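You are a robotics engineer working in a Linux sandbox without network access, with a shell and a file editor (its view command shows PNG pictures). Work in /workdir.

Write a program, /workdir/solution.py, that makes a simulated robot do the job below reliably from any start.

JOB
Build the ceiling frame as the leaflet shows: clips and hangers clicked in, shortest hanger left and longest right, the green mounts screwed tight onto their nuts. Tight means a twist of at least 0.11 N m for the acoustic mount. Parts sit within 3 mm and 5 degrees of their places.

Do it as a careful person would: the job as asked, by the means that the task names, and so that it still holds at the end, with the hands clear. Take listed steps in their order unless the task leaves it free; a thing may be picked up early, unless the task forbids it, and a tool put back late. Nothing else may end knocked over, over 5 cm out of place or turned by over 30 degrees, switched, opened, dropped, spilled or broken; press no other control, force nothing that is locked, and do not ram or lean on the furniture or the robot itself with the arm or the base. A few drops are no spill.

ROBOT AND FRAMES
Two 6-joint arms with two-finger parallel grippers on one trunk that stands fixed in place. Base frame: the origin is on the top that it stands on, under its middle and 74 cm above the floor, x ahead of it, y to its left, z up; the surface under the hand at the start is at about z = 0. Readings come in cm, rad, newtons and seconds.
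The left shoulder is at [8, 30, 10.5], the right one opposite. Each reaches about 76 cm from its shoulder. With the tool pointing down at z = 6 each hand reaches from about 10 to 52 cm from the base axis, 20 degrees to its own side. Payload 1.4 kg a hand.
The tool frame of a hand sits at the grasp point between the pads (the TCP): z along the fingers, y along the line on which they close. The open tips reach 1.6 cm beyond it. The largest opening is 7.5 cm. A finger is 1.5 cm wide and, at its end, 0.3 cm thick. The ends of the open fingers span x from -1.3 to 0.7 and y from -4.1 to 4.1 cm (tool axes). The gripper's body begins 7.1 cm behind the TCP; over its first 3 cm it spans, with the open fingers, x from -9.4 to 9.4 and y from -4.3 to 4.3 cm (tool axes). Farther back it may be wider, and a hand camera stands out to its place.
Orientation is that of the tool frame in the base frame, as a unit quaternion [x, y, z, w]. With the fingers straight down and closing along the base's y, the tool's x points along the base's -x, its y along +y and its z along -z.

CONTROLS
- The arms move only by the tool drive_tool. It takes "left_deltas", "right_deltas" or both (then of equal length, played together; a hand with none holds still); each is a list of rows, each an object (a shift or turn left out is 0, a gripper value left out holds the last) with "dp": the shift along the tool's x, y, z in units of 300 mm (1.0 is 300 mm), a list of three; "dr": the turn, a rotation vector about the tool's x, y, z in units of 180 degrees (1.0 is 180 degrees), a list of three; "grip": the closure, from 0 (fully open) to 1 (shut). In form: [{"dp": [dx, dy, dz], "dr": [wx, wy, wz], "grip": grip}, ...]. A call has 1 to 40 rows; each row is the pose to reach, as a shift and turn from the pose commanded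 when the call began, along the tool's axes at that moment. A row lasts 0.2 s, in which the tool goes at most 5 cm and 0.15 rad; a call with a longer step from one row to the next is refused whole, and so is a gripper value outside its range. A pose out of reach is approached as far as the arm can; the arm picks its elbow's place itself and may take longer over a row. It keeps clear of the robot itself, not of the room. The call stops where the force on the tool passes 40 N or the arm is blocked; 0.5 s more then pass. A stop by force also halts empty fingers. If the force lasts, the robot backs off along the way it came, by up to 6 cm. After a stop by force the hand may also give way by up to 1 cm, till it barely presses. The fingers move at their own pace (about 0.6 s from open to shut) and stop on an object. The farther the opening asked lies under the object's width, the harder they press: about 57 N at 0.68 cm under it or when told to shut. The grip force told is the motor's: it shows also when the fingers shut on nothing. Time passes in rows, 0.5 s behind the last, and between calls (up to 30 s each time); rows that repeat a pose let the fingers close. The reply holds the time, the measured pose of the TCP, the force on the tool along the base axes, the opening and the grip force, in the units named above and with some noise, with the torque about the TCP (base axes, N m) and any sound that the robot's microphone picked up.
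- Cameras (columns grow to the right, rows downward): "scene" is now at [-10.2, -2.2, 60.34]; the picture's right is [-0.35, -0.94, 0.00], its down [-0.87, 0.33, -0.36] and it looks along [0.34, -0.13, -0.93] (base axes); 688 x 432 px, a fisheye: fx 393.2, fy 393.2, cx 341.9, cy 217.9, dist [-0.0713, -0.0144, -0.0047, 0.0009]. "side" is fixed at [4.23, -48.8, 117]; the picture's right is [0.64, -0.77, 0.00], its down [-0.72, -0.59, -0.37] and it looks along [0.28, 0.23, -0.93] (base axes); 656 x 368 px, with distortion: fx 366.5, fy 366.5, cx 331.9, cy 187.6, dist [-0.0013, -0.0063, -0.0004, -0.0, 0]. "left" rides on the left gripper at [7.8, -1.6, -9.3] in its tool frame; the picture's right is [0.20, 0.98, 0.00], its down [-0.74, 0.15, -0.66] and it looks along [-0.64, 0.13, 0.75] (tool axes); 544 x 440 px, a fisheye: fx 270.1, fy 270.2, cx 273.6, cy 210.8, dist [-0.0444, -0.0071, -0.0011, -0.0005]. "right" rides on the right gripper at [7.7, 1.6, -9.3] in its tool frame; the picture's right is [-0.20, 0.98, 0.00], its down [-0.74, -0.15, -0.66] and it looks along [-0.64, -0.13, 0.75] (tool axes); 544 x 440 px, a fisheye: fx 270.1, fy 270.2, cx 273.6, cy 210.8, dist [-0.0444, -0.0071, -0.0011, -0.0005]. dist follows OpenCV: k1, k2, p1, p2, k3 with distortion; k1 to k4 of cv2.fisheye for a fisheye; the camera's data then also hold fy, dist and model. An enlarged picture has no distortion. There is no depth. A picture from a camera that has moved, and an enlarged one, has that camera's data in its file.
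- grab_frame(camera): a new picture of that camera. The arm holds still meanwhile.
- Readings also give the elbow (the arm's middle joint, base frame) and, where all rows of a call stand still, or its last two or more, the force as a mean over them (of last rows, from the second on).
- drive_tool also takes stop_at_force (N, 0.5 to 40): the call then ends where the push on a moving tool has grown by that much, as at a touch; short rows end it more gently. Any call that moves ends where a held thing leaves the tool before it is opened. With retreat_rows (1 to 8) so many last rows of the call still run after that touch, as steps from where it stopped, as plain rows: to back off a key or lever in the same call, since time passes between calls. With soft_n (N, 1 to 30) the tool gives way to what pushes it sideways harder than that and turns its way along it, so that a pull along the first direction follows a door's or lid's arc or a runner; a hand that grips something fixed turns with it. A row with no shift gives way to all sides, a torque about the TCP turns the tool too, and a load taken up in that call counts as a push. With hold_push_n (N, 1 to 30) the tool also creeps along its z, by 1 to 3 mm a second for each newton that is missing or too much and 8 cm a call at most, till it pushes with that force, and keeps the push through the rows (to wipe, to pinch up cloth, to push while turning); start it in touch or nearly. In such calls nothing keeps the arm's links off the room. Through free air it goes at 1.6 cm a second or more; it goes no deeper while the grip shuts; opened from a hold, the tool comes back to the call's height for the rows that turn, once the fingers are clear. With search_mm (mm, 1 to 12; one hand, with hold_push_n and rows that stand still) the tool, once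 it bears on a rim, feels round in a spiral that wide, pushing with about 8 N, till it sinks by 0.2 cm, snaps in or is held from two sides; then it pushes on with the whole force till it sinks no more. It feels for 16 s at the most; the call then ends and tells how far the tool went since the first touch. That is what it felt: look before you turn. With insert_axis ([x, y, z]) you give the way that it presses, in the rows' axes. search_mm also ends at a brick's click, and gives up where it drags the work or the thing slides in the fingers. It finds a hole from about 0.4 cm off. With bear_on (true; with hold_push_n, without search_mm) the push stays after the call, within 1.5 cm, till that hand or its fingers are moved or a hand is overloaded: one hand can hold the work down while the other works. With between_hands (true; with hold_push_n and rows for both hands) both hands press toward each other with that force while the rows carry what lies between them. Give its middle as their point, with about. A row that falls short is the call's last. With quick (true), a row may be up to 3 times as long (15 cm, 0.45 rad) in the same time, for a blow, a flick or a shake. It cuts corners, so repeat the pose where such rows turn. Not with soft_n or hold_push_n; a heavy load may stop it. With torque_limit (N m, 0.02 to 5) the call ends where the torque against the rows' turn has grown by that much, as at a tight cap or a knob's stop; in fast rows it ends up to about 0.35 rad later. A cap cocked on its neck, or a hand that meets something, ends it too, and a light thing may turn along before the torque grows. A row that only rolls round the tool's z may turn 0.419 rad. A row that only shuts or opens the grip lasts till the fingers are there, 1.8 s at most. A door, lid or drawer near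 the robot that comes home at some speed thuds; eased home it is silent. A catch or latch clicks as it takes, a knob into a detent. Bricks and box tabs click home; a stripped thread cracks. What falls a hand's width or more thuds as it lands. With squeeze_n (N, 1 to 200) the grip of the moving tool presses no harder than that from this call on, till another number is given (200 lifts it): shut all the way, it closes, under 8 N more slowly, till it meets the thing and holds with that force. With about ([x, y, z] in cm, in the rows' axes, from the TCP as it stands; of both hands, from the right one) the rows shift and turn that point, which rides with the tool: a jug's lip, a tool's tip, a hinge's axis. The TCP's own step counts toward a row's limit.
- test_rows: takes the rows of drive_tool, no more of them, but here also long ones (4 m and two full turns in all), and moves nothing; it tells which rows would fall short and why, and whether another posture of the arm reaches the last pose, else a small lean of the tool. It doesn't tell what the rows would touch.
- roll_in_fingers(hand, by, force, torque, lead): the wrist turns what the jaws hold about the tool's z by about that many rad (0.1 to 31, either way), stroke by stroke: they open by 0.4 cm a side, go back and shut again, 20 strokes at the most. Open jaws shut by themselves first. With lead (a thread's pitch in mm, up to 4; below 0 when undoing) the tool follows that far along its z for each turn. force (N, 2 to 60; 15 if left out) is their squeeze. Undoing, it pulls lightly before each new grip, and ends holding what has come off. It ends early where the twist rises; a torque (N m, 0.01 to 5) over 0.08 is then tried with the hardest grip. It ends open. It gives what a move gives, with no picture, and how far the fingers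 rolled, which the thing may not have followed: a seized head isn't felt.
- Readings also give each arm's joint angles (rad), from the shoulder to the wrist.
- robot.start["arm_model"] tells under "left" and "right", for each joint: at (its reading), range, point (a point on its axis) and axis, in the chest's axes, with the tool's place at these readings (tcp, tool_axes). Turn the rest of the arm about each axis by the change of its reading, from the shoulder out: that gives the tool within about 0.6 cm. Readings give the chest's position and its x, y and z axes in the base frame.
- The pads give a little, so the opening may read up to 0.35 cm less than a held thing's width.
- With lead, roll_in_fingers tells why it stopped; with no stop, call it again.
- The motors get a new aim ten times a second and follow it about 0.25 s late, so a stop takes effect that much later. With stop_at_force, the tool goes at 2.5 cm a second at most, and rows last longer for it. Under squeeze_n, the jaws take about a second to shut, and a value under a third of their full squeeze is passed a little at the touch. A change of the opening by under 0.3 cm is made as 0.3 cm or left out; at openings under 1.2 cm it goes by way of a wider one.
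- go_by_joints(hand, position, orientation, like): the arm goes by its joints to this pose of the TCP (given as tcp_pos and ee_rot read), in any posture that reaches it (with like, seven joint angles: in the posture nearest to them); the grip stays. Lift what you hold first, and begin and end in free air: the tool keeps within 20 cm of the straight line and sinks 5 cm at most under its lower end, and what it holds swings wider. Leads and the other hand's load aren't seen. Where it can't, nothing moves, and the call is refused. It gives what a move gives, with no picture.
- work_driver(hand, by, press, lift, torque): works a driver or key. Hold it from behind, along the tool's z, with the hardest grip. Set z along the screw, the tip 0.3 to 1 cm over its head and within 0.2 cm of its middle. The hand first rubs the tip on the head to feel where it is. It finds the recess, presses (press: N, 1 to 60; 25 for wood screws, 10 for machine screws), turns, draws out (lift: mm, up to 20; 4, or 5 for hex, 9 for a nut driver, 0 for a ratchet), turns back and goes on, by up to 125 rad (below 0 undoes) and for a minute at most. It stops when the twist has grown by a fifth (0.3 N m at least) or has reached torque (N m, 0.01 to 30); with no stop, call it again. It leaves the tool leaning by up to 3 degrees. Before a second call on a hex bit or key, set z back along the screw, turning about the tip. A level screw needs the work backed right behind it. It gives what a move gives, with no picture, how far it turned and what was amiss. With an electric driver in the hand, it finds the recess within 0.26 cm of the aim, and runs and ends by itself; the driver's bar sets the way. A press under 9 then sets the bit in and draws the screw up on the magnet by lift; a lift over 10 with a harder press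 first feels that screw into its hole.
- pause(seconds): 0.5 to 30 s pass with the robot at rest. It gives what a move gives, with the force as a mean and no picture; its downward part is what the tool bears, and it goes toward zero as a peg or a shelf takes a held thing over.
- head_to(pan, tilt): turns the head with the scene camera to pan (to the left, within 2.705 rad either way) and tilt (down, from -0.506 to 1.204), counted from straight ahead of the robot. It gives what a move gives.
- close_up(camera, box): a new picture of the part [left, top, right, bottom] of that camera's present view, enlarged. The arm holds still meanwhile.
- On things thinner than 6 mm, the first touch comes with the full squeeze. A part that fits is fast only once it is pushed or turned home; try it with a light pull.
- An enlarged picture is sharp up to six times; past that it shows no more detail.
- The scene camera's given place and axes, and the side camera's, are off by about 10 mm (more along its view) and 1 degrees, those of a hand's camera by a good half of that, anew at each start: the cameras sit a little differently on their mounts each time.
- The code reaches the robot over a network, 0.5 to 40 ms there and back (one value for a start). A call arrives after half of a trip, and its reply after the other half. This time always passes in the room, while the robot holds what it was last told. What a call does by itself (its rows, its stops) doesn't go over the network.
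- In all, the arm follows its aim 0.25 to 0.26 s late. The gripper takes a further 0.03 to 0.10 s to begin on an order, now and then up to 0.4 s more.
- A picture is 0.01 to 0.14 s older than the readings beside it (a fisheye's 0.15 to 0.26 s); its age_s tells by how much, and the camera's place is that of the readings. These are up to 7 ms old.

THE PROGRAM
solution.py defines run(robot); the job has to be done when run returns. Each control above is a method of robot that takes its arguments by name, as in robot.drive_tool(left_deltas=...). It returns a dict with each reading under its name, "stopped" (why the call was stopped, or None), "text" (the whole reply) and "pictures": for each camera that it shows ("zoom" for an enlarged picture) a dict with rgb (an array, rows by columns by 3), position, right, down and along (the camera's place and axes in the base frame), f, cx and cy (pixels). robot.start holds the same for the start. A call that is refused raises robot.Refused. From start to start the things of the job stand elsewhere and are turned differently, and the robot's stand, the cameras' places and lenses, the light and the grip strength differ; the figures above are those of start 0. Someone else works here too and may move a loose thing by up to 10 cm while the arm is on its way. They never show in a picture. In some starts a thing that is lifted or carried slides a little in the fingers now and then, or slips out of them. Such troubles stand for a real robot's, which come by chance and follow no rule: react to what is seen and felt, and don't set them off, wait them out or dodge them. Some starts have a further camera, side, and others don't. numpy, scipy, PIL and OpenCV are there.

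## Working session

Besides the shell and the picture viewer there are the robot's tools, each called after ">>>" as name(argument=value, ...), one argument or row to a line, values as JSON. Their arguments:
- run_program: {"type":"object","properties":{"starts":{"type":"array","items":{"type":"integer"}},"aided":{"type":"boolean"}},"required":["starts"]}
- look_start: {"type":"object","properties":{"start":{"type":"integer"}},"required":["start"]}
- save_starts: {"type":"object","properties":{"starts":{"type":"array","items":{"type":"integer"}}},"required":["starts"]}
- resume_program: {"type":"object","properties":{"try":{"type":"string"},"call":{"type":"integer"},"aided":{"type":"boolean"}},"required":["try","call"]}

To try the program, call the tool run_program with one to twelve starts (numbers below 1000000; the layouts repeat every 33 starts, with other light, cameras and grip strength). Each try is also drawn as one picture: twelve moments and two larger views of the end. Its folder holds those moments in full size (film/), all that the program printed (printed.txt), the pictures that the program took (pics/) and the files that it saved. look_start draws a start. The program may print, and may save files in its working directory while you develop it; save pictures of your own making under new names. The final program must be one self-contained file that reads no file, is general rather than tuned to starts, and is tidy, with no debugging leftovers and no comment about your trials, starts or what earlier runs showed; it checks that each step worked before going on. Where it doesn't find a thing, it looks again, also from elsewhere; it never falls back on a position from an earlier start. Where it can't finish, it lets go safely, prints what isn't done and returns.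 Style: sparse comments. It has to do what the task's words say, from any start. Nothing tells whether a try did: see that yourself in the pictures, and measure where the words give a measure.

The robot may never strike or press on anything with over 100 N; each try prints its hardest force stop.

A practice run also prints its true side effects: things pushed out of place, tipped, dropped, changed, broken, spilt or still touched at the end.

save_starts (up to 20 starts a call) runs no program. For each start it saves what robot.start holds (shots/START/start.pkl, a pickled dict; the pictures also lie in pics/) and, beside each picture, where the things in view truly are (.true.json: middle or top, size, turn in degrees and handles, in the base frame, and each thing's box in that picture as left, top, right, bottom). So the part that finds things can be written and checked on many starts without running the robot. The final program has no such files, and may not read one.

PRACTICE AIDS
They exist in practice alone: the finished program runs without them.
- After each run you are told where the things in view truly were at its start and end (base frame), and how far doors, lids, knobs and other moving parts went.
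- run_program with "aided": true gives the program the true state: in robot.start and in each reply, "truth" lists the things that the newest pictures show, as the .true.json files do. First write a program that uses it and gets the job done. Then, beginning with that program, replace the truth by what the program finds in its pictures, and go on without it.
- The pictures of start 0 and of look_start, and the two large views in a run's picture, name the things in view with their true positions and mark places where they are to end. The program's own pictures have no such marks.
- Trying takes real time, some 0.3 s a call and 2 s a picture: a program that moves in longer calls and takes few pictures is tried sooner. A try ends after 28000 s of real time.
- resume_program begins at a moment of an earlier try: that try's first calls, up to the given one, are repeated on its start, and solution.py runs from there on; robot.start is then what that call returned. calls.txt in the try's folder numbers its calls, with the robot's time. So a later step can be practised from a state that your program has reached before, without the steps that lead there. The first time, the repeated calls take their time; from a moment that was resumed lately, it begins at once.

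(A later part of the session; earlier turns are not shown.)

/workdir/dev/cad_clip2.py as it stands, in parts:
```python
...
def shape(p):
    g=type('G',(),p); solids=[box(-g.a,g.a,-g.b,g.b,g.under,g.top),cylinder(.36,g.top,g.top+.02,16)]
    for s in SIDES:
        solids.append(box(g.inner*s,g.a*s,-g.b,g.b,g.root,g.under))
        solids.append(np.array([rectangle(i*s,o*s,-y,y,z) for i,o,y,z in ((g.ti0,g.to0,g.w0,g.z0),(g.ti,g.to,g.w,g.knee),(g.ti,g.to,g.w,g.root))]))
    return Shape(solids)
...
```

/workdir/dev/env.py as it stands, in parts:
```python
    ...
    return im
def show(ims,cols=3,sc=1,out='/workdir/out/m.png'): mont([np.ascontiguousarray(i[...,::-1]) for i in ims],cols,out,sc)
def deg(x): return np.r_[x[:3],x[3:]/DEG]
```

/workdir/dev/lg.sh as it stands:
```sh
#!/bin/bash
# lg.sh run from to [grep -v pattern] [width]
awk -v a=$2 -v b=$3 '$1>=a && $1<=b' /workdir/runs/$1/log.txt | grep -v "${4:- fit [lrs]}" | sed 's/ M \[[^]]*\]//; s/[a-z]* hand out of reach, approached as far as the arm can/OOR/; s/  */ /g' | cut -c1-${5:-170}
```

>>> run_program(
  starts=[100,103,106,109,112,115,118,121,124,127,130,134],
)

```text
start 100: the program ran to its end; ended at 2211 s after 1361 calls; force stops 0; side effects: none; picture: runs/050_start100/film.png
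truly, at the start (base frame, cm): long channel middle [34.2, -10.5, 0.9], turned 1.0 degrees; long channel middle [41.4, -18.5, 0.9], turned -1.0 degrees; short channel middle [33.6, 36.3, 0.9], turned -170.0 degrees; short channel middle [33.0, 44.5, 0.9], turned 0.0 degrees; short channel middle [34.4, 52.5, 0.9], turned 1.0 degrees; saddle clip middle [18.7, -22.0, 1.6], turned -61.0 degrees; saddle clip middle [20.5, -32.0, 1.6], turned 116.0 degrees; saddle clip middle [36.3, -28.9, 1.6], turned -138.0 degrees; saddle clip middle [38.1, -40.7, 1.6], turned 128.0 degrees; saddle clip middle [47.3, -30.7, 1.6], turned -58.0 degrees; saddle clip middle [55.9, -36.6, 1.6], turned -77.0 degrees; short hanger middle [25.0, 62.0, 1.3], turned -46.0 degrees; medium hanger middle [43.0, 65.0, 1.3], turned 128.0 degrees; long hanger middle [13.9, 63.4, 1.0], turned 32.0 degrees; acoustic mount middle [49.8, 34.4, 1.5], turned -90.0 degrees; acoustic mount middle [54.6, 46.3, 1.5], turned -110.0 degrees
truly, at the end (base frame, cm): long channel middle [28.9, 13.0, 2.1], turned 90.0 degrees; long channel middle [43.2, 13.0, 2.1], turned 90.0 degrees; short channel middle [36.0, 23.5, 3.9], turned 180.0 degrees; short channel middle [36.0, 13.0, 3.9], turned 0.0 degrees; short channel middle [36.0, 2.5, 3.9], turned 0.0 degrees; saddle clip middle [43.2, 13.0, 3.5], turned -90.0 degrees; saddle clip middle [28.9, 23.5, 3.5], turned -90.0 degrees; saddle clip middle [28.9, 2.5, 3.5], turned -90.0 degrees; saddle clip middle [28.9, 13.0, 3.5], turned 90.0 degrees; saddle clip middle [43.2, 2.5, 3.5], turned -90.0 degrees; saddle clip middle [43.2, 23.5, 3.5], turned 90.0 degrees; short hanger middle [36.0, 23.5, 7.0], turned 179.0 degrees; medium hanger middle [36.0, 13.0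, 8.0], turned 180.0 degrees; long hanger middle [36.0, 2.5, 9.0], turned 180.0 degrees; acoustic mount middle [36.0, 23.5, 11.0], turned -116.0 degrees; acoustic mount middle [36.0, 13.0, 13.0], turned -158.0 degrees
495: Setback: the clip does not go in
1141: Setback: the mount does not go in
1279: Setback: the mount does not go in
1361: The ceiling frame is built.
real 3122 s, cpu 335 s

start 103: the program ran to its end; ended at 2097 s after 1265 calls; force stops 0; side effects: none; picture: runs/050_start103/film.png
truly, at the start (base frame, cm): long channel middle [27.5, -40.4, 0.9], turned 176.0 degrees; long channel middle [39.3, -49.5, 0.9], turned -1.0 degrees; short channel middle [33.0, 4.9, 0.9], turned -2.0 degrees; short channel middle [39.5, 14.3, 0.9], turned -3.0 degrees; short channel middle [30.5, 21.3, 0.9], turned 0.0 degrees; saddle clip middle [15.6, -48.8, 1.6], turned -103.0 degrees; saddle clip middle [25.0, -63.1, 1.6], turned -55.0 degrees; saddle clip middle [32.9, -57.0, 1.6], turned -69.0 degrees; saddle clip middle [44.1, -71.9, 1.6], turned -71.0 degrees; saddle clip middle [41.0, -58.4, 1.6], turned -98.0 degrees; saddle clip middle [49.5, -59.0, 1.6], turned -5.0 degrees; short hanger middle [18.5, 38.5, 1.3], turned 175.0 degrees; medium hanger middle [54.9, 37.1, 1.3], turned 106.0 degrees; long hanger middle [11.0, 16.6, 1.0], turned -162.0 degrees; acoustic mount middle [55.4, 6.5, 1.5], turned -7.0 degrees; acoustic mount middle [61.2, 13.1, 1.5], turned -152.0 degrees
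truly, at the end (base frame, cm): long channel middle [28.8, -17.0, 2.1], turned -90.0 degrees; long channel middle [43.2, -17.0, 2.1], turned 90.0 degrees; short channel middle [36.0, -27.5, 3.9], turned 0.0 degrees; short channel middle [36.0, -6.5, 3.9], turned 0.0 degrees; short channel middle [36.0, -17.0, 3.9], turned 180.0 degrees; saddle clip middle [28.8, -27.5, 3.5], turned -90.0 degrees; saddle clip middle [28.8, -17.0, 3.5], turned -91.0 degrees; saddle clip middle [28.8, -6.5, 3.5], turned -90.0 degrees; saddle clip middle [43.2, -17.0, 3.5], turned -90.0 degrees; saddle clip middle [43.2, -27.5, 3.5], turned -91.0 degrees; saddle clip middle [43.2, -6.5, 3.5], turned 89.0 degrees; short hanger middle [36.0, -6.5, 7.0], turned 0.0 degrees; medium hanger middle [36.0, -17.0, 8.0], turned -1.0 degrees; long hanger middle [36.0, -27.5, 9.0], turned 0.0 degrees; acoustic mount middle [36.0, -6.5, 11.0], turned -27.0 degrees; acoustic mount middle [36.0, -17.0, 13.0], turned 171.0 degrees
268: Setback: the short channel does not go in
565: Setback: the clip does not go in
613: Setback: the clip does not go in
624: Setback: the clip does not go in
1265: The ceiling frame is built.
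real 2876 s, cpu 276 s

start 106: the program ran to its end; ended at 2008 s after 1207 calls; force stops 0; side effects: none; picture: runs/050_start106/film.png
truly, at the start (base frame, cm): long channel middle [21.0, -17.8, 0.9], turned -14.0 degrees; long channel middle [43.9, -28.9, 0.9], turned 0.0 degrees; short channel middle [33.9, 25.4, 0.9], turned 6.0 degrees; short channel middle [33.0, 34.5, 0.9], turned 0.0 degrees; short channel middle [38.2, 46.0, 0.9], turned 176.0 degrees; saddle clip middle [21.5, -39.0, 1.6], turned 3.0 degrees; saddle clip middle [10.8, -46.8, 1.6], turned -96.0 degrees; saddle clip middle [29.6, -41.3, 1.6], turned -129.0 degrees; saddle clip middle [27.5, -50.3, 1.6], turned -108.0 degrees; saddle clip middle [44.2, -47.2, 1.6], turned 171.0 degrees; saddle clip middle [53.5, -51.2, 1.6], turned 176.0 degrees; short hanger middle [34.5, 53.2, 1.3], turned -174.0 degrees; medium hanger middle [54.2, 55.1, 1.3], turned 148.0 degrees; long hanger middle [18.5, 47.1, 1.0], turned -121.0 degrees; acoustic mount middle [50.9, 30.4, 1.5], turned -71.0 degrees; acoustic mount middle [60.0, 32.5, 1.5], turned 45.0 degrees
truly, at the end (base frame, cm): long channel middle [43.2, 3.0, 2.1], turned 90.0 degrees; long channel middle [28.8, 3.0, 2.1], turned 90.0 degrees; short channel middle [36.0, 3.0, 3.9], turned 0.0 degrees; short channel middle [36.0, 13.5, 3.9], turned 0.0 degrees; short channel middle [36.0, -7.5, 3.9], turned 180.0 degrees; saddle clip middle [43.2, -7.5, 3.5], turned 91.0 degrees; saddle clip middle [43.2, 3.0, 3.5], turned -89.0 degrees; saddle clip middle [28.8, -7.5, 3.5], turned -90.0 degrees; saddle clip middle [28.8, 3.0, 3.5], turned -90.0 degrees; saddle clip middle [28.8, 13.5, 3.5], turned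 90.0 degrees; saddle clip middle [43.2, 13.5, 3.5], turned 89.0 degrees; short hanger middle [36.0, 13.5, 7.0], turned 180.0 degrees; medium hanger middle [36.0, 3.0, 8.0], turned -180.0 degrees; long hanger middle [36.0, -7.5, 9.0], turned 180.0 degrees; acoustic mount middle [36.0, 13.5, 11.0], turned -120.0 degrees; acoustic mount middle [36.0, 3.0, 13.0], turned 11.0 degrees
844: Setback: the mount does not go in
865: Setback: the mount does not go in
1207: The ceiling frame is built.
real 2742 s, cpu 238 s

start 109: the program ran to its end; ended at 2012 s after 1246 calls; force stops 0; side effects: none; picture: runs/050_start109/film.png
truly, at the start (base frame, cm): long channel middle [35.6, -41.2, 0.9], turned 0.0 degrees; long channel middle [29.6, -49.1, 0.9], turned -6.0 degrees; short channel middle [35.4, 15.3, 0.9], turned 104.0 degrees; short channel middle [14.7, -4.2, 0.9], turned 108.0 degrees; short channel middle [12.3, 17.1, 0.9], turned 0.0 degrees; saddle clip middle [26.0, -62.0, 1.6], turned -75.0 degrees; saddle clip middle [19.2, -60.3, 1.6], turned 86.0 degrees; saddle clip middle [33.0, -57.6, 1.6], turned -91.0 degrees; saddle clip middle [26.1, -72.9, 1.6], turned 125.0 degrees; saddle clip middle [41.7, -58.2, 1.6], turned -109.0 degrees; saddle clip middle [52.7, -58.5, 1.6], turned 153.0 degrees; short hanger middle [35.5, 35.8, 1.3], turned -54.0 degrees; medium hanger middle [47.5, 36.0, 1.3], turned -71.0 degrees; long hanger middle [18.0, 27.6, 1.0], turned -44.0 degrees; acoustic mount middle [46.5, 8.2, 1.5], turned 140.0 degrees; acoustic mount middle [56.0, 12.4, 1.5], turned -19.0 degrees
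truly, at the end (base frame, cm): long channel middle [43.2, -17.0, 2.1], turned -90.0 degrees; long channel middle [28.8, -17.0, 2.1], turned 90.0 degrees; short channel middle [36.0, -6.5, 3.9], turned 180.0 degrees; short channel middle [36.0, -27.5, 3.9], turned 0.0 degrees; short channel middle [36.0, -17.0, 3.9], turned 0.0 degrees; saddle clip middle [43.2, -17.0, 3.5], turned -91.0 degrees; saddle clip middle [28.8, -27.5, 3.5], turned 90.0 degrees; saddle clip middle [28.8, -17.0, 3.5], turned -90.0 degrees; saddle clip middle [28.8, -6.5, 3.5], turned 89.0 degrees; saddle clip middle [43.2, -27.5, 3.5], turned -89.0 degrees; saddle clip middle [43.2, -6.5, 3.5], turned 90.0 degrees; short hanger middle [36.0, -6.5, 7.0], turned -1.0 degrees; medium hanger middle [36.0, -17.0, 8.0], turned 179.0 degrees; long hanger middle [36.0, -27.5, 9.0], turned -1.0 degrees; acoustic mount middle [36.0, -6.5, 11.0], turned 153.0 degrees; acoustic mount middle [36.0, -17.0, 13.0], turned -97.0 degrees
421: Setback: the clip does not go in
437: Setback: the clip does not go in
1246: The ceiling frame is built.
real 2660 s, cpu 217 s

start 112: the program ran to its end; ended at 1785 s after 1135 calls; force stops 0; side effects: none; picture: runs/050_start112/film.png
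truly, at the start (base frame, cm): long channel middle [21.4, -50.5, 0.9], turned 175.0 degrees; long channel middle [39.5, -59.0, 0.9], turned 178.0 degrees; short channel middle [34.7, -4.1, 0.9], turned 0.0 degrees; short channel middle [35.5, 7.4, 0.9], turned -5.0 degrees; short channel middle [12.2, 2.3, 0.9], turned 69.0 degrees; saddle clip middle [15.2, -60.9, 1.6], turned 20.0 degrees; saddle clip middle [22.9, -72.8, 1.6], turned -39.0 degrees; saddle clip middle [31.4, -68.8, 1.6], turned -92.0 degrees; saddle clip middle [30.7, -76.7, 1.6], turned -92.0 degrees; saddle clip middle [47.1, -71.2, 1.6], turned -99.0 degrees; saddle clip middle [38.3, -67.3, 1.6], turned -92.0 degrees; short hanger middle [44.8, 26.5, 1.3], turned 128.0 degrees; medium hanger middle [44.6, 19.5, 1.3], turned 99.0 degrees; long hanger middle [31.8, 19.6, 1.0], turned 104.0 degrees; acoustic mount middle [54.5, -0.6, 1.5], turned -148.0 degrees; acoustic mount middle [64.5, -0.5, 1.5], turned 57.0 degrees
truly, at the end (base frame, cm): long channel middle [28.8, -27.0, 2.1], turned -90.0 degrees; long channel middle [43.2, -27.0, 2.1], turned -90.0 degrees; short channel middle [36.0, -27.0, 3.9], turned 0.0 degrees; short channel middle [36.0, -37.5, 3.9], turned 0.0 degrees; short channel middle [36.0, -16.5, 3.9], turned 0.0 degrees; saddle clip middle [28.8, -27.0, 3.5], turned 90.0 degrees; saddle clip middle [28.8, -37.5, 3.5], turned 91.0 degrees; saddle clip middle [43.2, -27.0, 3.5], turned -90.0 degrees; saddle clip middle [43.2, -37.5, 3.5], turned -90.0 degrees; saddle clip middle [28.8, -16.5, 3.5], turned -91.0 degrees; saddle clip middle [43.2, -16.5, 3.5], turned -90.0 degrees; short hanger middle [36.0, -16.5, 7.0], turned -1.0 degrees; medium hanger middle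 [36.0, -27.0, 8.0], turned -1.0 degrees; long hanger middle [36.0, -37.5, 9.0], turned 0.0 degrees; acoustic mount middle [36.0, -16.5, 11.0], turned -144.0 degrees; acoustic mount middle [36.0, -27.0, 13.0], turned 20.0 degrees
451: Setback: the clip does not go in
1135: The ceiling frame is built.
real 2436 s, cpu 223 s

start 115: the program ran to its end; ended at 2209 s after 1319 calls; force stops 0; side effects: none; picture: runs/050_start115/film.png
truly, at the start (base frame, cm): long channel middle [31.2, 1.1, 0.9], turned -1.0 degrees; long channel middle [39.1, -7.2, 0.9], turned -179.0 degrees; short channel middle [21.6, 42.7, 0.9], turned -171.0 degrees; short channel middle [29.0, 51.4, 0.9], turned 1.0 degrees; short channel middle [34.2, 59.8, 0.9], turned 2.0 degrees; saddle clip middle [11.3, -2.9, 1.6], turned 1.0 degrees; saddle clip middle [28.7, -15.5, 1.6], turned -62.0 degrees; saddle clip middle [43.0, -20.7, 1.6], turned -87.0 degrees; saddle clip middle [30.7, -30.5, 1.6], turned 114.0 degrees; saddle clip middle [59.9, -3.6, 1.6], turned 46.0 degrees; saddle clip middle [45.0, -29.3, 1.6], turned -105.0 degrees; medium hanger middle [31.2, 70.2, 1.3], turned 35.0 degrees; long hanger middle [14.4, 71.8, 1.0], turned -15.0 degrees; acoustic mount middle [45.8, 48.9, 1.5], turned -48.0 degrees; acoustic mount middle [56.7, 54.2, 1.5], turned -44.0 degrees; acoustic mount middle [48.9, 70.3, 1.5], turned 156.0 degrees
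truly, at the end (base frame, cm): long channel middle [28.9, 23.0, 2.1], turned -90.0 degrees; long channel middle [43.2, 23.0, 2.1], turned -90.0 degrees; short channel middle [36.0, 33.5, 3.9], turned 180.0 degrees; short channel middle [36.0, 23.0, 3.9], turned 0.0 degrees; short channel middle [36.0, 12.5, 3.9], turned 0.0 degrees; saddle clip middle [43.2, 12.5, 3.5], turned -91.0 degrees; saddle clip middle [28.9, 12.5, 3.5], turned 90.0 degrees; saddle clip middle [43.2, 23.0, 3.5], turned 90.0 degrees; saddle clip middle [28.9, 23.0, 3.5], turned 90.0 degrees; saddle clip middle [43.2, 33.5, 3.5], turned 89.0 degrees; saddle clip middle [28.9, 33.5, 3.5], turned 90.0 degrees; short hanger middle [36.0, 33.5, 7.0], turned 179.0 degrees; medium hanger middle [36.0, 23.0, 8.0], turned -1.0 degrees; long hanger middle [36.0, 12.5, 9.0], turned 180.0 degrees; acoustic mount middle [36.0, 33.5, 11.0], turned -47.0 degrees; acoustic mount middle [36.0, 23.0, 13.0], turned -89.0 degrees
572: Setback: the clip does not go in
1113: Setback: the mount does not go in
1246: Setback: the mount does not go in
1319: The ceiling frame is built.
real 3096 s, cpu 356 s

start 118: the program ran to its end; ended at 2110 s after 1335 calls; force stops 0; side effects: none; picture: runs/050_start118/film.png
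truly, at the start (base frame, cm): long channel middle [32.6, -49.2, 0.9], turned -3.0 degrees; long channel middle [38.0, -58.2, 0.9], turned -2.0 degrees; short channel middle [21.2, -4.8, 0.9], turned 166.0 degrees; short channel middle [33.0, 4.5, 0.9], turned 0.0 degrees; short channel middle [18.0, 11.6, 0.9], turned 4.0 degrees; saddle clip middle [3.9, -56.1, 1.6], turned -84.0 degrees; saddle clip middle [13.0, -77.2, 1.6], turned 152.0 degrees; saddle clip middle [27.0, -68.9, 1.6], turned -122.0 degrees; saddle clip middle [32.8, -79.0, 1.6], turned -22.0 degrees; saddle clip middle [52.6, -65.7, 1.6], turned -101.0 degrees; saddle clip middle [43.5, -78.4, 1.6], turned -8.0 degrees; short hanger middle [33.6, 17.8, 1.3], turned -90.0 degrees; medium hanger middle [53.4, 17.7, 1.3], turned 123.0 degrees; long hanger middle [19.1, 27.0, 1.0], turned 70.0 degrees; acoustic mount middle [45.1, -6.4, 1.5], turned -138.0 degrees; acoustic mount middle [59.1, 8.5, 1.5], turned 55.0 degrees
truly, at the end (base frame, cm): long channel middle [28.8, -27.0, 2.1], turned -90.0 degrees; long channel middle [43.2, -27.0, 2.1], turned 90.0 degrees; short channel middle [36.0, -27.0, 3.9], turned 180.0 degrees; short channel middle [36.0, -37.5, 3.9], turned 0.0 degrees; short channel middle [36.0, -16.5, 3.9], turned 0.0 degrees; saddle clip middle [28.8, -37.5, 3.5], turned 91.0 degrees; saddle clip middle [43.2, -27.0, 3.5], turned -89.0 degrees; saddle clip middle [28.8, -27.0, 3.5], turned -90.0 degrees; saddle clip middle [43.2, -16.5, 3.5], turned 90.0 degrees; saddle clip middle [28.8, -16.5, 3.5], turned -90.0 degrees; saddle clip middle [43.2, -37.5, 3.5], turned 91.0 degrees; short hanger middle [36.0, -16.5, 7.0], turned 0.0 degrees; medium hanger middle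 [36.0, -27.0, 8.0], turned 0.0 degrees; long hanger middle [36.0, -37.5, 9.0], turned 0.0 degrees; acoustic mount middle [36.0, -16.5, 11.0], turned -136.0 degrees; acoustic mount middle [36.0, -27.0, 13.0], turned -23.0 degrees
155: Setback: the long channel does not go in
451: Setback: the clip does not click in
472: Setback: the clip does not click in
957: Setback: the mount does not go in
1335: The ceiling frame is built.
real 2842 s, cpu 255 s

start 121: the program ran to its end; ended at 1970 s after 1204 calls; force stops 0; side effects: none; picture: runs/050_start121/film.png
truly, at the start (base frame, cm): long channel middle [34.7, -29.4, 0.9], turned -2.0 degrees; long channel middle [34.5, -39.0, 0.9], turned -6.0 degrees; short channel middle [10.5, 4.2, 0.9], turned -82.0 degrees; short channel middle [39.4, 49.1, 0.9], turned 10.0 degrees; short channel middle [33.3, 19.8, 0.9], turned 165.0 degrees; saddle clip middle [23.6, -53.1, 1.6], turned 21.0 degrees; saddle clip middle [16.1, -58.4, 1.6], turned -81.0 degrees; saddle clip middle [32.6, -48.4, 1.6], turned -16.0 degrees; saddle clip middle [28.0, -62.5, 1.6], turned 40.0 degrees; saddle clip middle [47.1, -59.2, 1.6], turned 133.0 degrees; saddle clip middle [49.2, -50.6, 1.6], turned -78.0 degrees; short hanger middle [33.9, 37.6, 1.3], turned 18.0 degrees; medium hanger middle [50.4, 40.6, 1.3], turned -97.0 degrees; long hanger middle [22.1, 32.9, 1.0], turned -152.0 degrees; acoustic mount middle [50.9, 14.6, 1.5], turned -110.0 degrees; acoustic mount middle [45.7, 31.1, 1.5], turned -156.0 degrees
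truly, at the end (base frame, cm): long channel middle [28.8, -7.0, 2.1], turned 90.0 degrees; long channel middle [43.2, -7.0, 2.1], turned 90.0 degrees; short channel middle [36.0, -17.5, 3.9], turned 180.0 degrees; short channel middle [36.0, -7.0, 3.9], turned 0.0 degrees; short channel middle [36.1, 3.5, 3.9], turned 180.0 degrees; saddle clip middle [28.8, -17.5, 3.5], turned 90.0 degrees; saddle clip middle [28.8, -7.0, 3.5], turned -89.0 degrees; saddle clip middle [43.2, -17.5, 3.5], turned 91.0 degrees; saddle clip middle [28.8, 3.5, 3.5], turned 90.0 degrees; saddle clip middle [43.2, 3.5, 3.5], turned 89.0 degrees; saddle clip middle [43.2, -7.0, 3.5], turned -90.0 degrees; short hanger middle [36.1, 3.5, 7.0], turned 180.0 degrees; medium hanger middle [36.0, -7.0, 8.0], turned -1.0 degrees; long hanger middle [36.0, -17.5, 9.0], turned 0.0 degrees; acoustic mount middle [36.1, 3.5, 11.0], turned 154.0 degrees; acoustic mount middle [36.0, -7.0, 13.0], turned -176.0 degrees
1204: The ceiling frame is built.
real 2469 s, cpu 212 s

start 124: the program ran to its end; ended at 1912 s after 1100 calls; force stops 0; side effects: none; picture: runs/050_start124/film.png
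truly, at the start (base frame, cm): long channel middle [29.1, -28.8, 0.9], turned -4.0 degrees; long channel middle [35.5, -38.4, 0.9], turned 3.0 degrees; short channel middle [8.9, 11.0, 0.9], turned -12.0 degrees; short channel middle [33.1, 22.4, 0.9], turned -9.0 degrees; short channel middle [33.8, 34.8, 0.9], turned 2.0 degrees; saddle clip middle [24.9, -51.4, 1.6], turned 135.0 degrees; saddle clip middle [16.3, -59.3, 1.6], turned 155.0 degrees; saddle clip middle [33.2, -48.1, 1.6], turned -166.0 degrees; saddle clip middle [33.2, -57.2, 1.6], turned -175.0 degrees; saddle clip middle [40.9, -56.8, 1.6], turned 98.0 degrees; saddle clip middle [50.1, -54.1, 1.6], turned -171.0 degrees; short hanger middle [32.5, 41.0, 3.8], turned 0.0 degrees; medium hanger middle [35.8, 49.6, 1.3], turned -110.0 degrees; long hanger middle [24.9, 45.6, 1.0], turned -118.0 degrees; acoustic mount middle [43.8, 14.0, 1.5], turned -113.0 degrees; acoustic mount middle [58.9, 23.0, 1.5], turned 36.0 degrees
truly, at the end (base frame, cm): long channel middle [43.2, -7.0, 2.1], turned 90.0 degrees; long channel middle [28.8, -7.0, 2.1], turned 90.0 degrees; short channel middle [36.0, -17.5, 3.9], turned 0.0 degrees; short channel middle [36.0, 3.5, 3.9], turned 0.0 degrees; short channel middle [36.0, -7.0, 3.9], turned 0.0 degrees; saddle clip middle [28.8, -17.5, 3.5], turned -91.0 degrees; saddle clip middle [28.8, -7.0, 3.5], turned -90.0 degrees; saddle clip middle [28.8, 3.5, 3.5], turned 90.0 degrees; saddle clip middle [43.2, -17.5, 3.5], turned -90.0 degrees; saddle clip middle [43.2, -7.0, 3.5], turned 90.0 degrees; saddle clip middle [43.2, 3.5, 3.5], turned -90.0 degrees; short hanger middle [36.0, 3.5, 7.0], turned 0.0 degrees; medium hanger middle [36.0, -7.0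, 8.0], turned 0.0 degrees; long hanger middle [36.0, -17.5, 9.0], turned 0.0 degrees; acoustic mount middle [36.0, 3.5, 11.0], turned -108.0 degrees; acoustic mount middle [36.0, -7.0, 13.0], turned 3.0 degrees
1100: The ceiling frame is built.
real 2588 s, cpu 225 s

start 127: the program ran to its end; ended at 2056 s after 1244 calls; force stops 0; side effects: none; picture: runs/050_start127/film.png
truly, at the start (base frame, cm): long channel middle [24.6, -9.8, 0.9], turned 5.0 degrees; long channel middle [28.9, -18.3, 0.9], turned 2.0 degrees; short channel middle [32.5, 35.6, 0.9], turned 0.0 degrees; short channel middle [22.3, 42.9, 0.9], turned -177.0 degrees; short channel middle [33.8, 50.9, 0.9], turned 2.0 degrees; saddle clip middle [26.8, -28.5, 1.6], turned -59.0 degrees; saddle clip middle [26.2, -38.5, 1.6], turned 17.0 degrees; saddle clip middle [35.0, -29.6, 1.6], turned 58.0 degrees; saddle clip middle [47.0, -35.7, 1.6], turned 104.0 degrees; saddle clip middle [52.5, -16.1, 1.6], turned 14.0 degrees; saddle clip middle [38.6, -38.4, 1.6], turned -25.0 degrees; short hanger middle [35.0, 63.1, 1.3], turned -126.0 degrees; medium hanger middle [46.9, 61.9, 1.3], turned -111.0 degrees; long hanger middle [15.3, 61.2, 1.0], turned 93.0 degrees; acoustic mount middle [67.1, 40.6, 1.5], turned -177.0 degrees; acoustic mount middle [49.9, 39.0, 1.5], turned -89.0 degrees
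truly, at the end (base frame, cm): long channel middle [28.8, 13.0, 2.1], turned 90.0 degrees; long channel middle [43.2, 13.0, 2.1], turned 90.0 degrees; short channel middle [36.0, 2.5, 3.9], turned 0.0 degrees; short channel middle [36.0, 23.5, 3.9], turned 180.0 degrees; short channel middle [36.1, 13.0, 3.9], turned 0.0 degrees; saddle clip middle [28.8, 23.5, 3.5], turned -90.0 degrees; saddle clip middle [43.2, 23.5, 3.5], turned 90.0 degrees; saddle clip middle [28.8, 2.5, 3.5], turned 90.0 degrees; saddle clip middle [43.2, 2.5, 3.5], turned 90.0 degrees; saddle clip middle [43.2, 13.0, 3.5], turned 90.0 degrees; saddle clip middle [28.8, 13.0, 3.5], turned -90.0 degrees; short hanger middle [36.0, 23.5, 7.0], turned 180.0 degrees; medium hanger middle [36.1, 13.0, 8.0], turned 180.0 degrees; long hanger middle [36.0, 2.5, 9.0], turned 180.0 degrees; acoustic mount middle [36.0, 23.5, 11.0], turned 150.0 degrees; acoustic mount middle [36.1, 13.0, 13.0], turned -141.0 degrees
303: Setback: the short channel does not go in
417: Setback: the clip does not go in
758: Setback: the medium hanger is gone
1244: The ceiling frame is built.
real 2768 s, cpu 287 s

start 130: the program ran to its end; ended at 2328 s after 1436 calls; force stops 0; side effects: none; picture: runs/050_start130/film.png
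truly, at the start (base frame, cm): long channel middle [23.6, 0.1, 0.9], turned -176.0 degrees; long channel middle [38.2, -9.0, 0.9], turned 0.0 degrees; short channel middle [29.3, 45.8, 0.9], turned 0.0 degrees; short channel middle [26.6, 53.4, 0.9], turned -179.0 degrees; short channel middle [27.6, 70.2, 0.9], turned 89.0 degrees; saddle clip middle [14.5, -15.2, 1.6], turned -76.0 degrees; saddle clip middle [19.5, -23.7, 1.6], turned -105.0 degrees; saddle clip middle [41.2, -21.2, 1.6], turned -114.0 degrees; saddle clip middle [29.4, -28.1, 1.6], turned 27.0 degrees; saddle clip middle [58.5, -18.6, 1.6], turned 132.0 degrees; saddle clip middle [54.3, -27.4, 1.6], turned 16.0 degrees; short hanger middle [35.3, 76.5, 1.3], turned 59.0 degrees; medium hanger middle [42.7, 69.7, 1.3], turned -70.0 degrees; long hanger middle [14.3, 73.9, 1.0], turned -122.0 degrees; acoustic mount middle [49.9, 54.4, 1.5], turned 142.0 degrees; acoustic mount middle [46.8, 46.4, 1.5], turned -167.0 degrees
truly, at the end (base frame, cm): long channel middle [28.8, 23.0, 2.1], turned 90.0 degrees; long channel middle [43.2, 23.0, 2.1], turned 90.0 degrees; short channel middle [36.0, 33.5, 3.9], turned 0.0 degrees; short channel middle [36.0, 23.0, 3.9], turned 180.0 degrees; short channel middle [36.0, 12.5, 3.9], turned 0.0 degrees; saddle clip middle [28.8, 33.5, 3.5], turned -90.0 degrees; saddle clip middle [28.8, 12.5, 3.5], turned 90.0 degrees; saddle clip middle [43.1, 33.5, 3.5], turned 90.0 degrees; saddle clip middle [28.8, 23.0, 3.5], turned -91.0 degrees; saddle clip middle [43.2, 12.5, 3.5], turned 90.0 degrees; saddle clip middle [43.2, 23.0, 3.5], turned 90.0 degrees; short hanger middle [36.0, 33.5, 7.0], turned -1.0 degrees; medium hanger middle [36.0, 23.0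, 8.0], turned -180.0 degrees; long hanger middle [36.0, 12.5, 9.0], turned 0.0 degrees; acoustic mount middle [36.0, 33.5, 11.0], turned 133.0 degrees; acoustic mount middle [36.0, 23.0, 13.0], turned 155.0 degrees
337: Setback: the short channel does not go in
427: Setback: the clip does not go in
441: Setback: the clip does not go in
694: Setback: the clip is gone
797: Setback: the clip does not go in
1004: Setback: the long hanger is gone
1243: Setback: the mount does not go in
1436: The ceiling frame is built.
real 3203 s, cpu 363 s

start 134: the program ran to its end; ended at 1924 s after 1117 calls; force stops 0; side effects: none; picture: runs/050_start134/film.png
truly, at the start (base frame, cm): long channel middle [28.2, -24.1, 0.9], turned 9.0 degrees; long channel middle [29.7, -34.3, 0.9], turned -2.0 degrees; short channel middle [14.1, -6.1, 0.9], turned 82.0 degrees; short channel middle [22.3, 21.0, 0.9], turned 12.0 degrees; short channel middle [36.6, 36.2, 0.9], turned -4.0 degrees; saddle clip middle [16.6, -49.6, 1.6], turned -125.0 degrees; saddle clip middle [22.9, -58.5, 1.6], turned -149.0 degrees; saddle clip middle [34.9, -50.6, 1.6], turned 21.0 degrees; saddle clip middle [25.0, -50.0, 1.6], turned -116.0 degrees; saddle clip middle [51.0, -37.6, 1.6], turned -80.0 degrees; saddle clip middle [53.4, -47.1, 1.6], turned 157.0 degrees; short hanger middle [38.0, 47.2, 1.3], turned -28.0 degrees; medium hanger middle [27.9, 50.5, 1.3], turned -110.0 degrees; long hanger middle [18.1, 45.4, 1.0], turned -52.0 degrees; acoustic mount middle [44.0, 20.5, 1.5], turned 54.0 degrees; acoustic mount middle [46.3, 28.3, 1.5], turned -105.0 degrees
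truly, at the end (base frame, cm): long channel middle [28.9, -2.0, 2.1], turned 90.0 degrees; long channel middle [43.2, -2.0, 2.1], turned 90.0 degrees; short channel middle [36.0, -2.0, 3.9], turned 0.0 degrees; short channel middle [36.0, -12.5, 3.9], turned 180.0 degrees; short channel middle [36.0, 8.5, 3.9], turned 0.0 degrees; saddle clip middle [28.9, -12.5, 3.5], turned -90.0 degrees; saddle clip middle [43.2, -12.5, 3.5], turned -90.0 degrees; saddle clip middle [28.9, 8.5, 3.5], turned 90.0 degrees; saddle clip middle [28.9, -2.0, 3.5], turned -90.0 degrees; saddle clip middle [43.2, -2.0, 3.5], turned -90.0 degrees; saddle clip middle [43.2, 8.5, 3.5], turned -90.0 degrees; short hanger middle [36.0, 8.5, 7.0], turned 180.0 degrees; medium hanger middle [36.0, -2.0, 8.0], turned -1.0 degrees; long hanger middle [36.0, -12.5, 9.0], turned 0.0 degrees; acoustic mount middle [36.0, 8.5, 11.0], turned 42.0 degrees; acoustic mount middle [36.0, -2.0, 13.0], turned -165.0 degrees
195: Setback: the short channel is gone
815: Setback: the mount does not go in
1117: The ceiling frame is built.
real 2586 s, cpu 230 s
```

```bash
cd /workdir; for r in runs/050_*; do echo "$r: $(grep ' TURNED ' $r/log.txt | awk '{printf "%s/%s ", $4,$5}') | $(grep ' MOUNT ' $r/log.txt | awk '{printf "%s@%s ", $6,$9}') | left: $(grep -c 'held thing left' $r/log.txt) leant: $(grep -c 'leant' $r/log.txt) snaps: $(grep -c 'snap' $r/log.txt) crack: $(grep -c 'crack' $r/log.txt) thud: $(grep -c 'thud' $r/log.txt)"; done
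```

```text
runs/050_start100: 0/False 0/False 1447/True 0/False 1463/True 1458/True  | 0.07@13.5 0.15@11.5 0.52@9.5 0.09@13.5 0.49@11.5 0.45@13.5  | left: 0 leant: 0 snaps: 9 crack: 0 thud: 0
runs/050_start103: 1476/True 0/False 1454/True 1455/True  | 0.49@13.5 0.11@11.5 0.51@9.5 0.51@11.5  | left: 0 leant: 0 snaps: 9 crack: 0 thud: 0
runs/050_start106: 0/False 0/False 1447/True 0/False 1458/True 1445/True  | 0.10@13.5 0.07@11.5 0.46@9.5 0.09@13.5 0.41@11.5 0.47@13.5  | left: 0 leant: 0 snaps: 9 crack: 0 thud: 0
runs/050_start109: 0/False 0/False 1446/True 0/False 1464/True 1458/True  | 0.10@13.5 0.11@11.5 0.34@9.5 0.10@13.5 0.53@11.5 0.46@13.5  | left: 0 leant: 0 snaps: 9 crack: 0 thud: 0
runs/050_start112: 0/False 0/False 1454/True 1458/True 1462/True  | 0.12@13.5 0.12@11.5 0.47@9.5 0.50@13.5 0.50@11.5  | left: 0 leant: 0 snaps: 9 crack: 0 thud: 0
runs/050_start115: 0/False 0/False 1447/True 0/False 1461/True 1463/True  | 0.13@13.5 0.14@11.5 0.48@9.5 0.14@13.5 0.56@11.5 0.52@13.5  | left: 0 leant: 0 snaps: 9 crack: 0 thud: 0
runs/050_start118: 0/False 0/False 1453/True 0/False 1455/True 1470/True  | 0.13@13.5 0.08@11.5 0.53@9.5 0.08@13.5 0.49@11.5 0.47@13.5  | left: 0 leant: 0 snaps: 9 crack: 0 thud: 0
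runs/050_start121: 0/False 1451/True 0/False 1462/True 1458/True  | 0.10@13.5 0.45@11.5 0.12@13.5 0.47@9.5 0.48@13.5  | left: 0 leant: 0 snaps: 9 crack: 0 thud: 0
runs/050_start124: 0/False 0/False 1469/True 1476/True 1458/True  | 0.05@13.5 -0.00@11.5 0.50@9.5 0.52@13.5 0.38@11.5  | left: 0 leant: 0 snaps: 9 crack: 0 thud: 0
runs/050_start127: 0/False 1470/True 1446/True 1447/True  | 0.05@13.5 0.53@11.5 0.48@13.5 0.48@9.5  | left: 1 leant: 0 snaps: 9 crack: 0 thud: 0
runs/050_start130: 0/False 1461/True 0/False 1454/True 1458/True  | 0.17@13.5 0.57@11.5 0.15@13.5 0.50@9.5 0.50@13.5  | left: 2 leant: 0 snaps: 9 crack: 0 thud: 0
runs/050_start134: 0/False 1470/True 1452/True 1451/True  | 0.10@13.5 0.39@11.5 0.46@13.5 0.44@9.5  | left: 1 leant: 0 snaps: 9 crack: 0 thud: 0
```

```bash
cd /workdir && cat > dev/ends.py <<'E'
import sys,glob,cv2,numpy as np
ims=[]
for r in sorted(glob.glob('/workdir/runs/%s_*'%sys.argv[1])):
    im=cv2.imread(sorted(glob.glob(r+'/film/*.png'))[-1]); h,w=im.shape[:2]
    im=(255*(im/255)**.75).astype('u1'); im=cv2.resize(im,(460,290),interpolation=cv2.INTER_AREA)
    cv2.putText(im,r.split('start')[-1],(5,20),0,.7,(0,255,255),2); ims.append(im)
while len(ims)%3: ims.append(ims[0]*0)
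cv2.imwrite('/workdir/out/m.png',np.vstack([np.hstack(ims[i:i+3]) for i in range(0,len(ims),3)]))
E
python3 dev/ends.py 050
```

```text
(no output)
```

View /workdir/out/m.png

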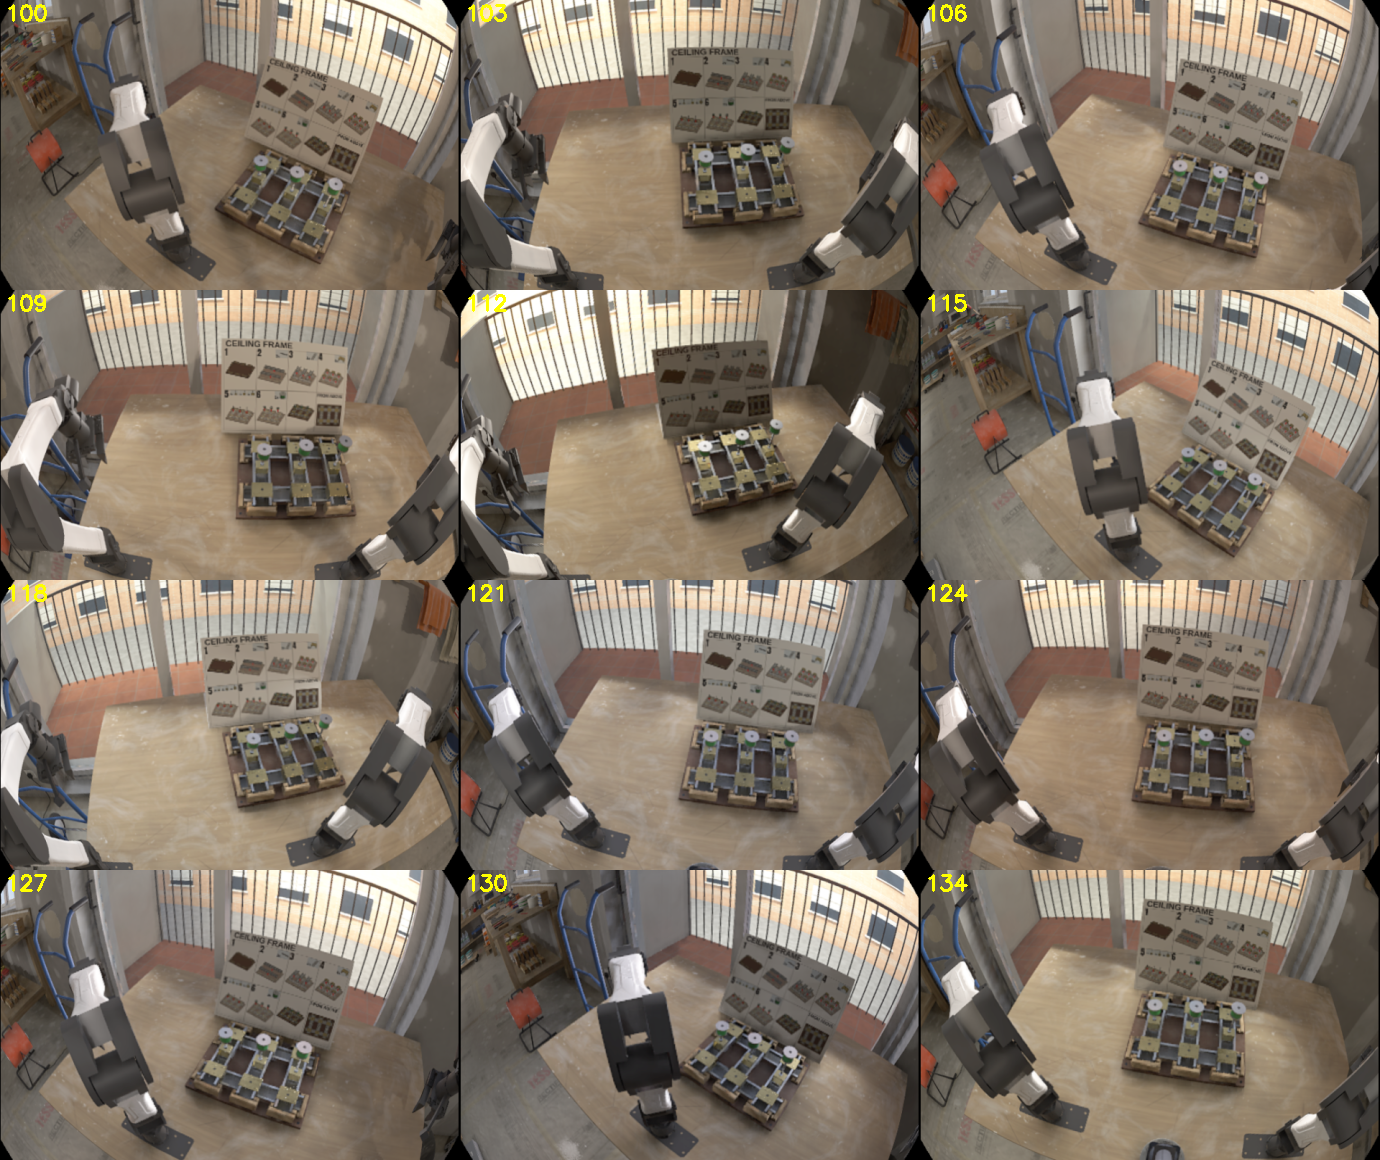

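```bash
cd /workdir && for b in 042 045 048 050; do echo "$b: $(cat runs/${b}_*/log.txt | grep PRINT | grep Setback | sed 's/.*Setback: //' | sort | uniq -c | sort -rn | head -7 | awk '{$1=$1; printf "%s; ", $0}')"; done; dev/lg.sh 050_start106 828 880 "close_up" 190 | grep -v "fit left\|fit scene" | cut -c1-175
```

```text
042: 26 no way is found to bring the mount to its place; 9 the clip is gone; 7 the short hanger is gone; 6 the clip does not go in; 4 the mount does not go in; 3 the mount is gone; 3 the medium hanger is gone; 
045: 20 the mount is gone; 19 the right hand has met something; 14 the clip is gone; 10 the long channel does not go in; 8 the medium hanger is gone; 8 the long channel is gone; 6 the short hanger is gone; 
048: 14 the clip is gone; 11 the mount is gone; 9 the clip does not go in; 7 the right hand has met something; 6 the short hanger is gone; 6 the long channel is gone; 4 the short channel is gone; 
050: 12 the clip does not go in; 9 the mount does not go in; 3 the short channel does not go in; 2 the clip does not click in; 1 the short channel is gone; 1 the medium hanger is gone; 1 the long hanger is gone; 
 828 1162.2 . drive l 2 [35.54 -8.11 18.78] F [-1.2 1.7 -0.3] w 3.64 56.0 
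 829 1163.1 . drive l 2 [35.75 -8.21 18.81] F [-1.5 1.5 -1.2] w 3.64 56.4 
 830 1164.0 . drive l 2 [35.75 -8.24 18.82] F [-0.7 1.1 -0.3] w 3.64 55.5 
 831 1164.0 AIM [-0.25 -0.16 1.47] [ 0.59 -0.16 -0.19]
 832 1165.7 . drive l 2 [35.87 -8.15 18.8 ] F [ 0.1 -1.7 2.3] w 3.64 56.6 
 833 1166.7 . drive l 2 [35.91 -8.11 18.81] F [ 1. -1.6 3.1] w 3.62 56.0 
 834 1167.6 . drive l 2 [35.92 -8.1 18.8 ] F [-1.1 0. 2. ] w 3.62 55.8 
 835 1168.5 . drive l 2 [36.17 -8.04 18.8 ] F [-0.4 0. 0.1] w 3.62 56.1 
 836 1168.5 AIM [ 0.02 -0.09 1.44] [-0.1 0.37 -0.11]
 837 1170.5 . drive l 3 [36.16 -8.03 18.8 ] F [ 0.7 -1.3 2.9] w 3.62 55.8 
 838 1171.4 . drive l 2 [36.15 -8.02 18.79] F [ 0.3 -0.5 3.2] w 3.62 55.9 
 839 1172.3 . drive l 2 [36.17 -8.01 18.77] F [-0.1 -1.3 5.2] w 3.62 55.9 
 840 1173.2 . drive l 2 [36.15 -8.01 18.77] F [ 0.3 -0.9 4.8] w 3.62 55.3 
 841 1174.2 . drive l 2 [36.18 -8.03 18.78] F [-2.1 3.5 -0.9] w 3.62 55.8 
 842 1191.7 . drive l 2 {'hold_push_n': 8, 'search_mm': 4, 'insert_axis': [0.5319534638400029, -0.00797890481657175, 0.8467359974552631]} [35.95 -8.18 18.8 ] F [ 1. -0.2 10.3]
 843 1193.6 . drive l 7 [36.27 -8.82 19.51] F [ 0.6 0.6 -0.5] w 3.62 55.5 
 844 1195.3 . drive l 6 [36.34 -8.92 24.27] F [ 0. 1. -0.5] w 3.62 55.6 
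 844 1195.3 ! trouble in fit the mount does not go in
 844 1195.3 PRINT Setback: the mount does not go in
 845 1196.4 HOP mount left [50.9 29.1 1.5] lean 32 to [35.7 -8.4 16.9] lean 32 w 3.8 PLACE cost 4.0
 846 1197.8 . drive l 4 [35.74 -7.96 20.28] F [-3. 2.8 -3.8] w 3.62 56.3 
 847 1197.8 AIM [-0.36 -0.02 2.9 ] [ 0.83 -0.08 -0.68]
 848 1199.9 . drive l 4 [36.05 -7.77 18.67] F [ 2.5 -4.3 2.6] w 3.62 55.9 
 849 1200.8 . drive l 2 [35.96 -7.84 18.55] F [-0.2 0.5 -0.6] w 3.62 56.2 
 850 1201.7 . drive l 2 [35.96 -7.81 18.59] F [ 0. -0.9 0.4] w 3.62 55.8 
 851 1202.7 . drive l 2 [36.16 -8.03 19.26] F [-2.6 2.7 -3.2] w 3.62 55.5 
 852 1202.7 AIM [ 0.2 -0.1 1.7] [-0.68 0.37 -0.77]
 853 1204.3 . drive l 2 [36.36 -7.91 19.29] F [ 0.2 0.2 -0.5] w 3.62 55.5 
 854 1205.2 . drive l 2 [35.86 -8.06 18.84] F [ 1.8 -2.1 1. ] w 3.62 56.0 
 855 1206.1 . drive l 2 [35.92 -7.99 18.9 ] F [ 0.2 -1. -0.4] w 3.62 55.7 
 856 1207.0 . drive l 2 [35.86 -8.01 19.06] F [-0.1 -1.9 1. ] w 3.62 55.9 
 857 1207.0 AIM [-0.11 -0.05 1.52] [-0.04 -0.23 -0.25]
 858 1208.9 . drive l 3 [35.93 -7.9 18.77] F [-1.3 -0.3 -0.4] w 3.62 55.4 
 859 1209.8 . drive l 2 [35.93 -7.94 18.79] F [ 1.9 -2.2 2. ] w 3.62 55.5 
 860 1210.7 . drive l 2 [35.92 -7.92 18.77] F [ 0.7 -0.3 2.1] w 3.62 55.8 
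 861 1211.6 . drive l 2 [35.92 -7.91 18.75] F [ 0.3 -0.4 2.6] w 3.62 56.1 
 862 1212.6 . drive l 2 [35.92 -7.96 18.85] F [-2.7 1.6 -2.8] w 3.62 55.8 
 863 1230.3 . drive l 2 {'hold_push_n': 8, 'search_mm': 4, 'insert_axis': [0.5565242311266796, -0.01101183427956139, 0.8307584003034069]} [35.78 -8.26 18.43] F [-4.4 7. 9.6] w
 864 1232.0 . drive l 6 [35.82 -8.19 18.69] F [-3.9 6.2 3.6] w 3.62 55.3 
 865 1233.8 . drive l 6 [ 37.55 -10.89 24.43] F [-1.9 1.7 -1.2] w 3.62 55.4 
 865 1233.8 ! trouble in fit the mount does not go in
 865 1233.8 PRINT Setback: the mount does not go in
 866 1234.8 HOP mount left [50.9 29.1 1.5] lean 32 to [35.8 -8.4 16.9] lean 32 w 3.8 PLACE cost 4.1
 867 1236.2 . drive l 4 [35.84 -8.14 20.34] F [ 0.2 -1.1 1.1] w 3.62 55.4 
 868 1236.2 AIM [-0.12 -0.27 2.73] [ 1.41 -0.03 -0.54]
 869 1238.0 . drive l 3 [36.01 -7.71 18.51] F [ 0.9 -1.5 0.9] w 3.62 55.8 
 870 1238.9 . drive l 2 [35.94 -7.77 19.09] F [ 1.1 -0.4 0.2] w 3.62 55.5 
 871 1238.9 AIM [0.08 0.08 1.42] [-0.05 0.26 -1.21]
 872 1240.6 . drive l 3 [35.85 -7.76 18.84] F [ 1.3 -1.1 0.3] w 3.62 55.7 
 873 1241.5 . drive l 2 [35.86 -7.8 18.52] F [ 1.3 -0.8 -0.1] w 3.62 55.9 
 874 1242.4 . drive l 2 [35.87 -7.79 18.19] F [ 0.4 -1.4 -0.4] w 3.62 55.6 
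 875 1243.3 . drive l 2 [35.86 -7.77 17.86] F [ 1.2 -1.6 0. ] w 3.62 55.3 
 876 1244.3 . drive l 2 [35.88 -7.8 17.66] F [ 0.9 -0.6 0.2] w 3.62 55.3 
 877 1245.2 . drive l 2 [35.86 -7.79 17.65] F [ 1.6 -1.5 2.1] w 3.62 55.2 
 878 1246.1 . drive l 2 [35.87 -7.8 17.64] F [ 1.1 -1.5 3.5] w 3.62 55.5 
 879 1247.0 . drive l 2 [35.84 -7.79 17.63] F [1.2 0.5 3.2] w 3.62 55.3 
 880 1248.0 . drive l 2 [35.79 -7.74 17.83] F [-1.9 1. -1.7] w 3.62 55.4 
```

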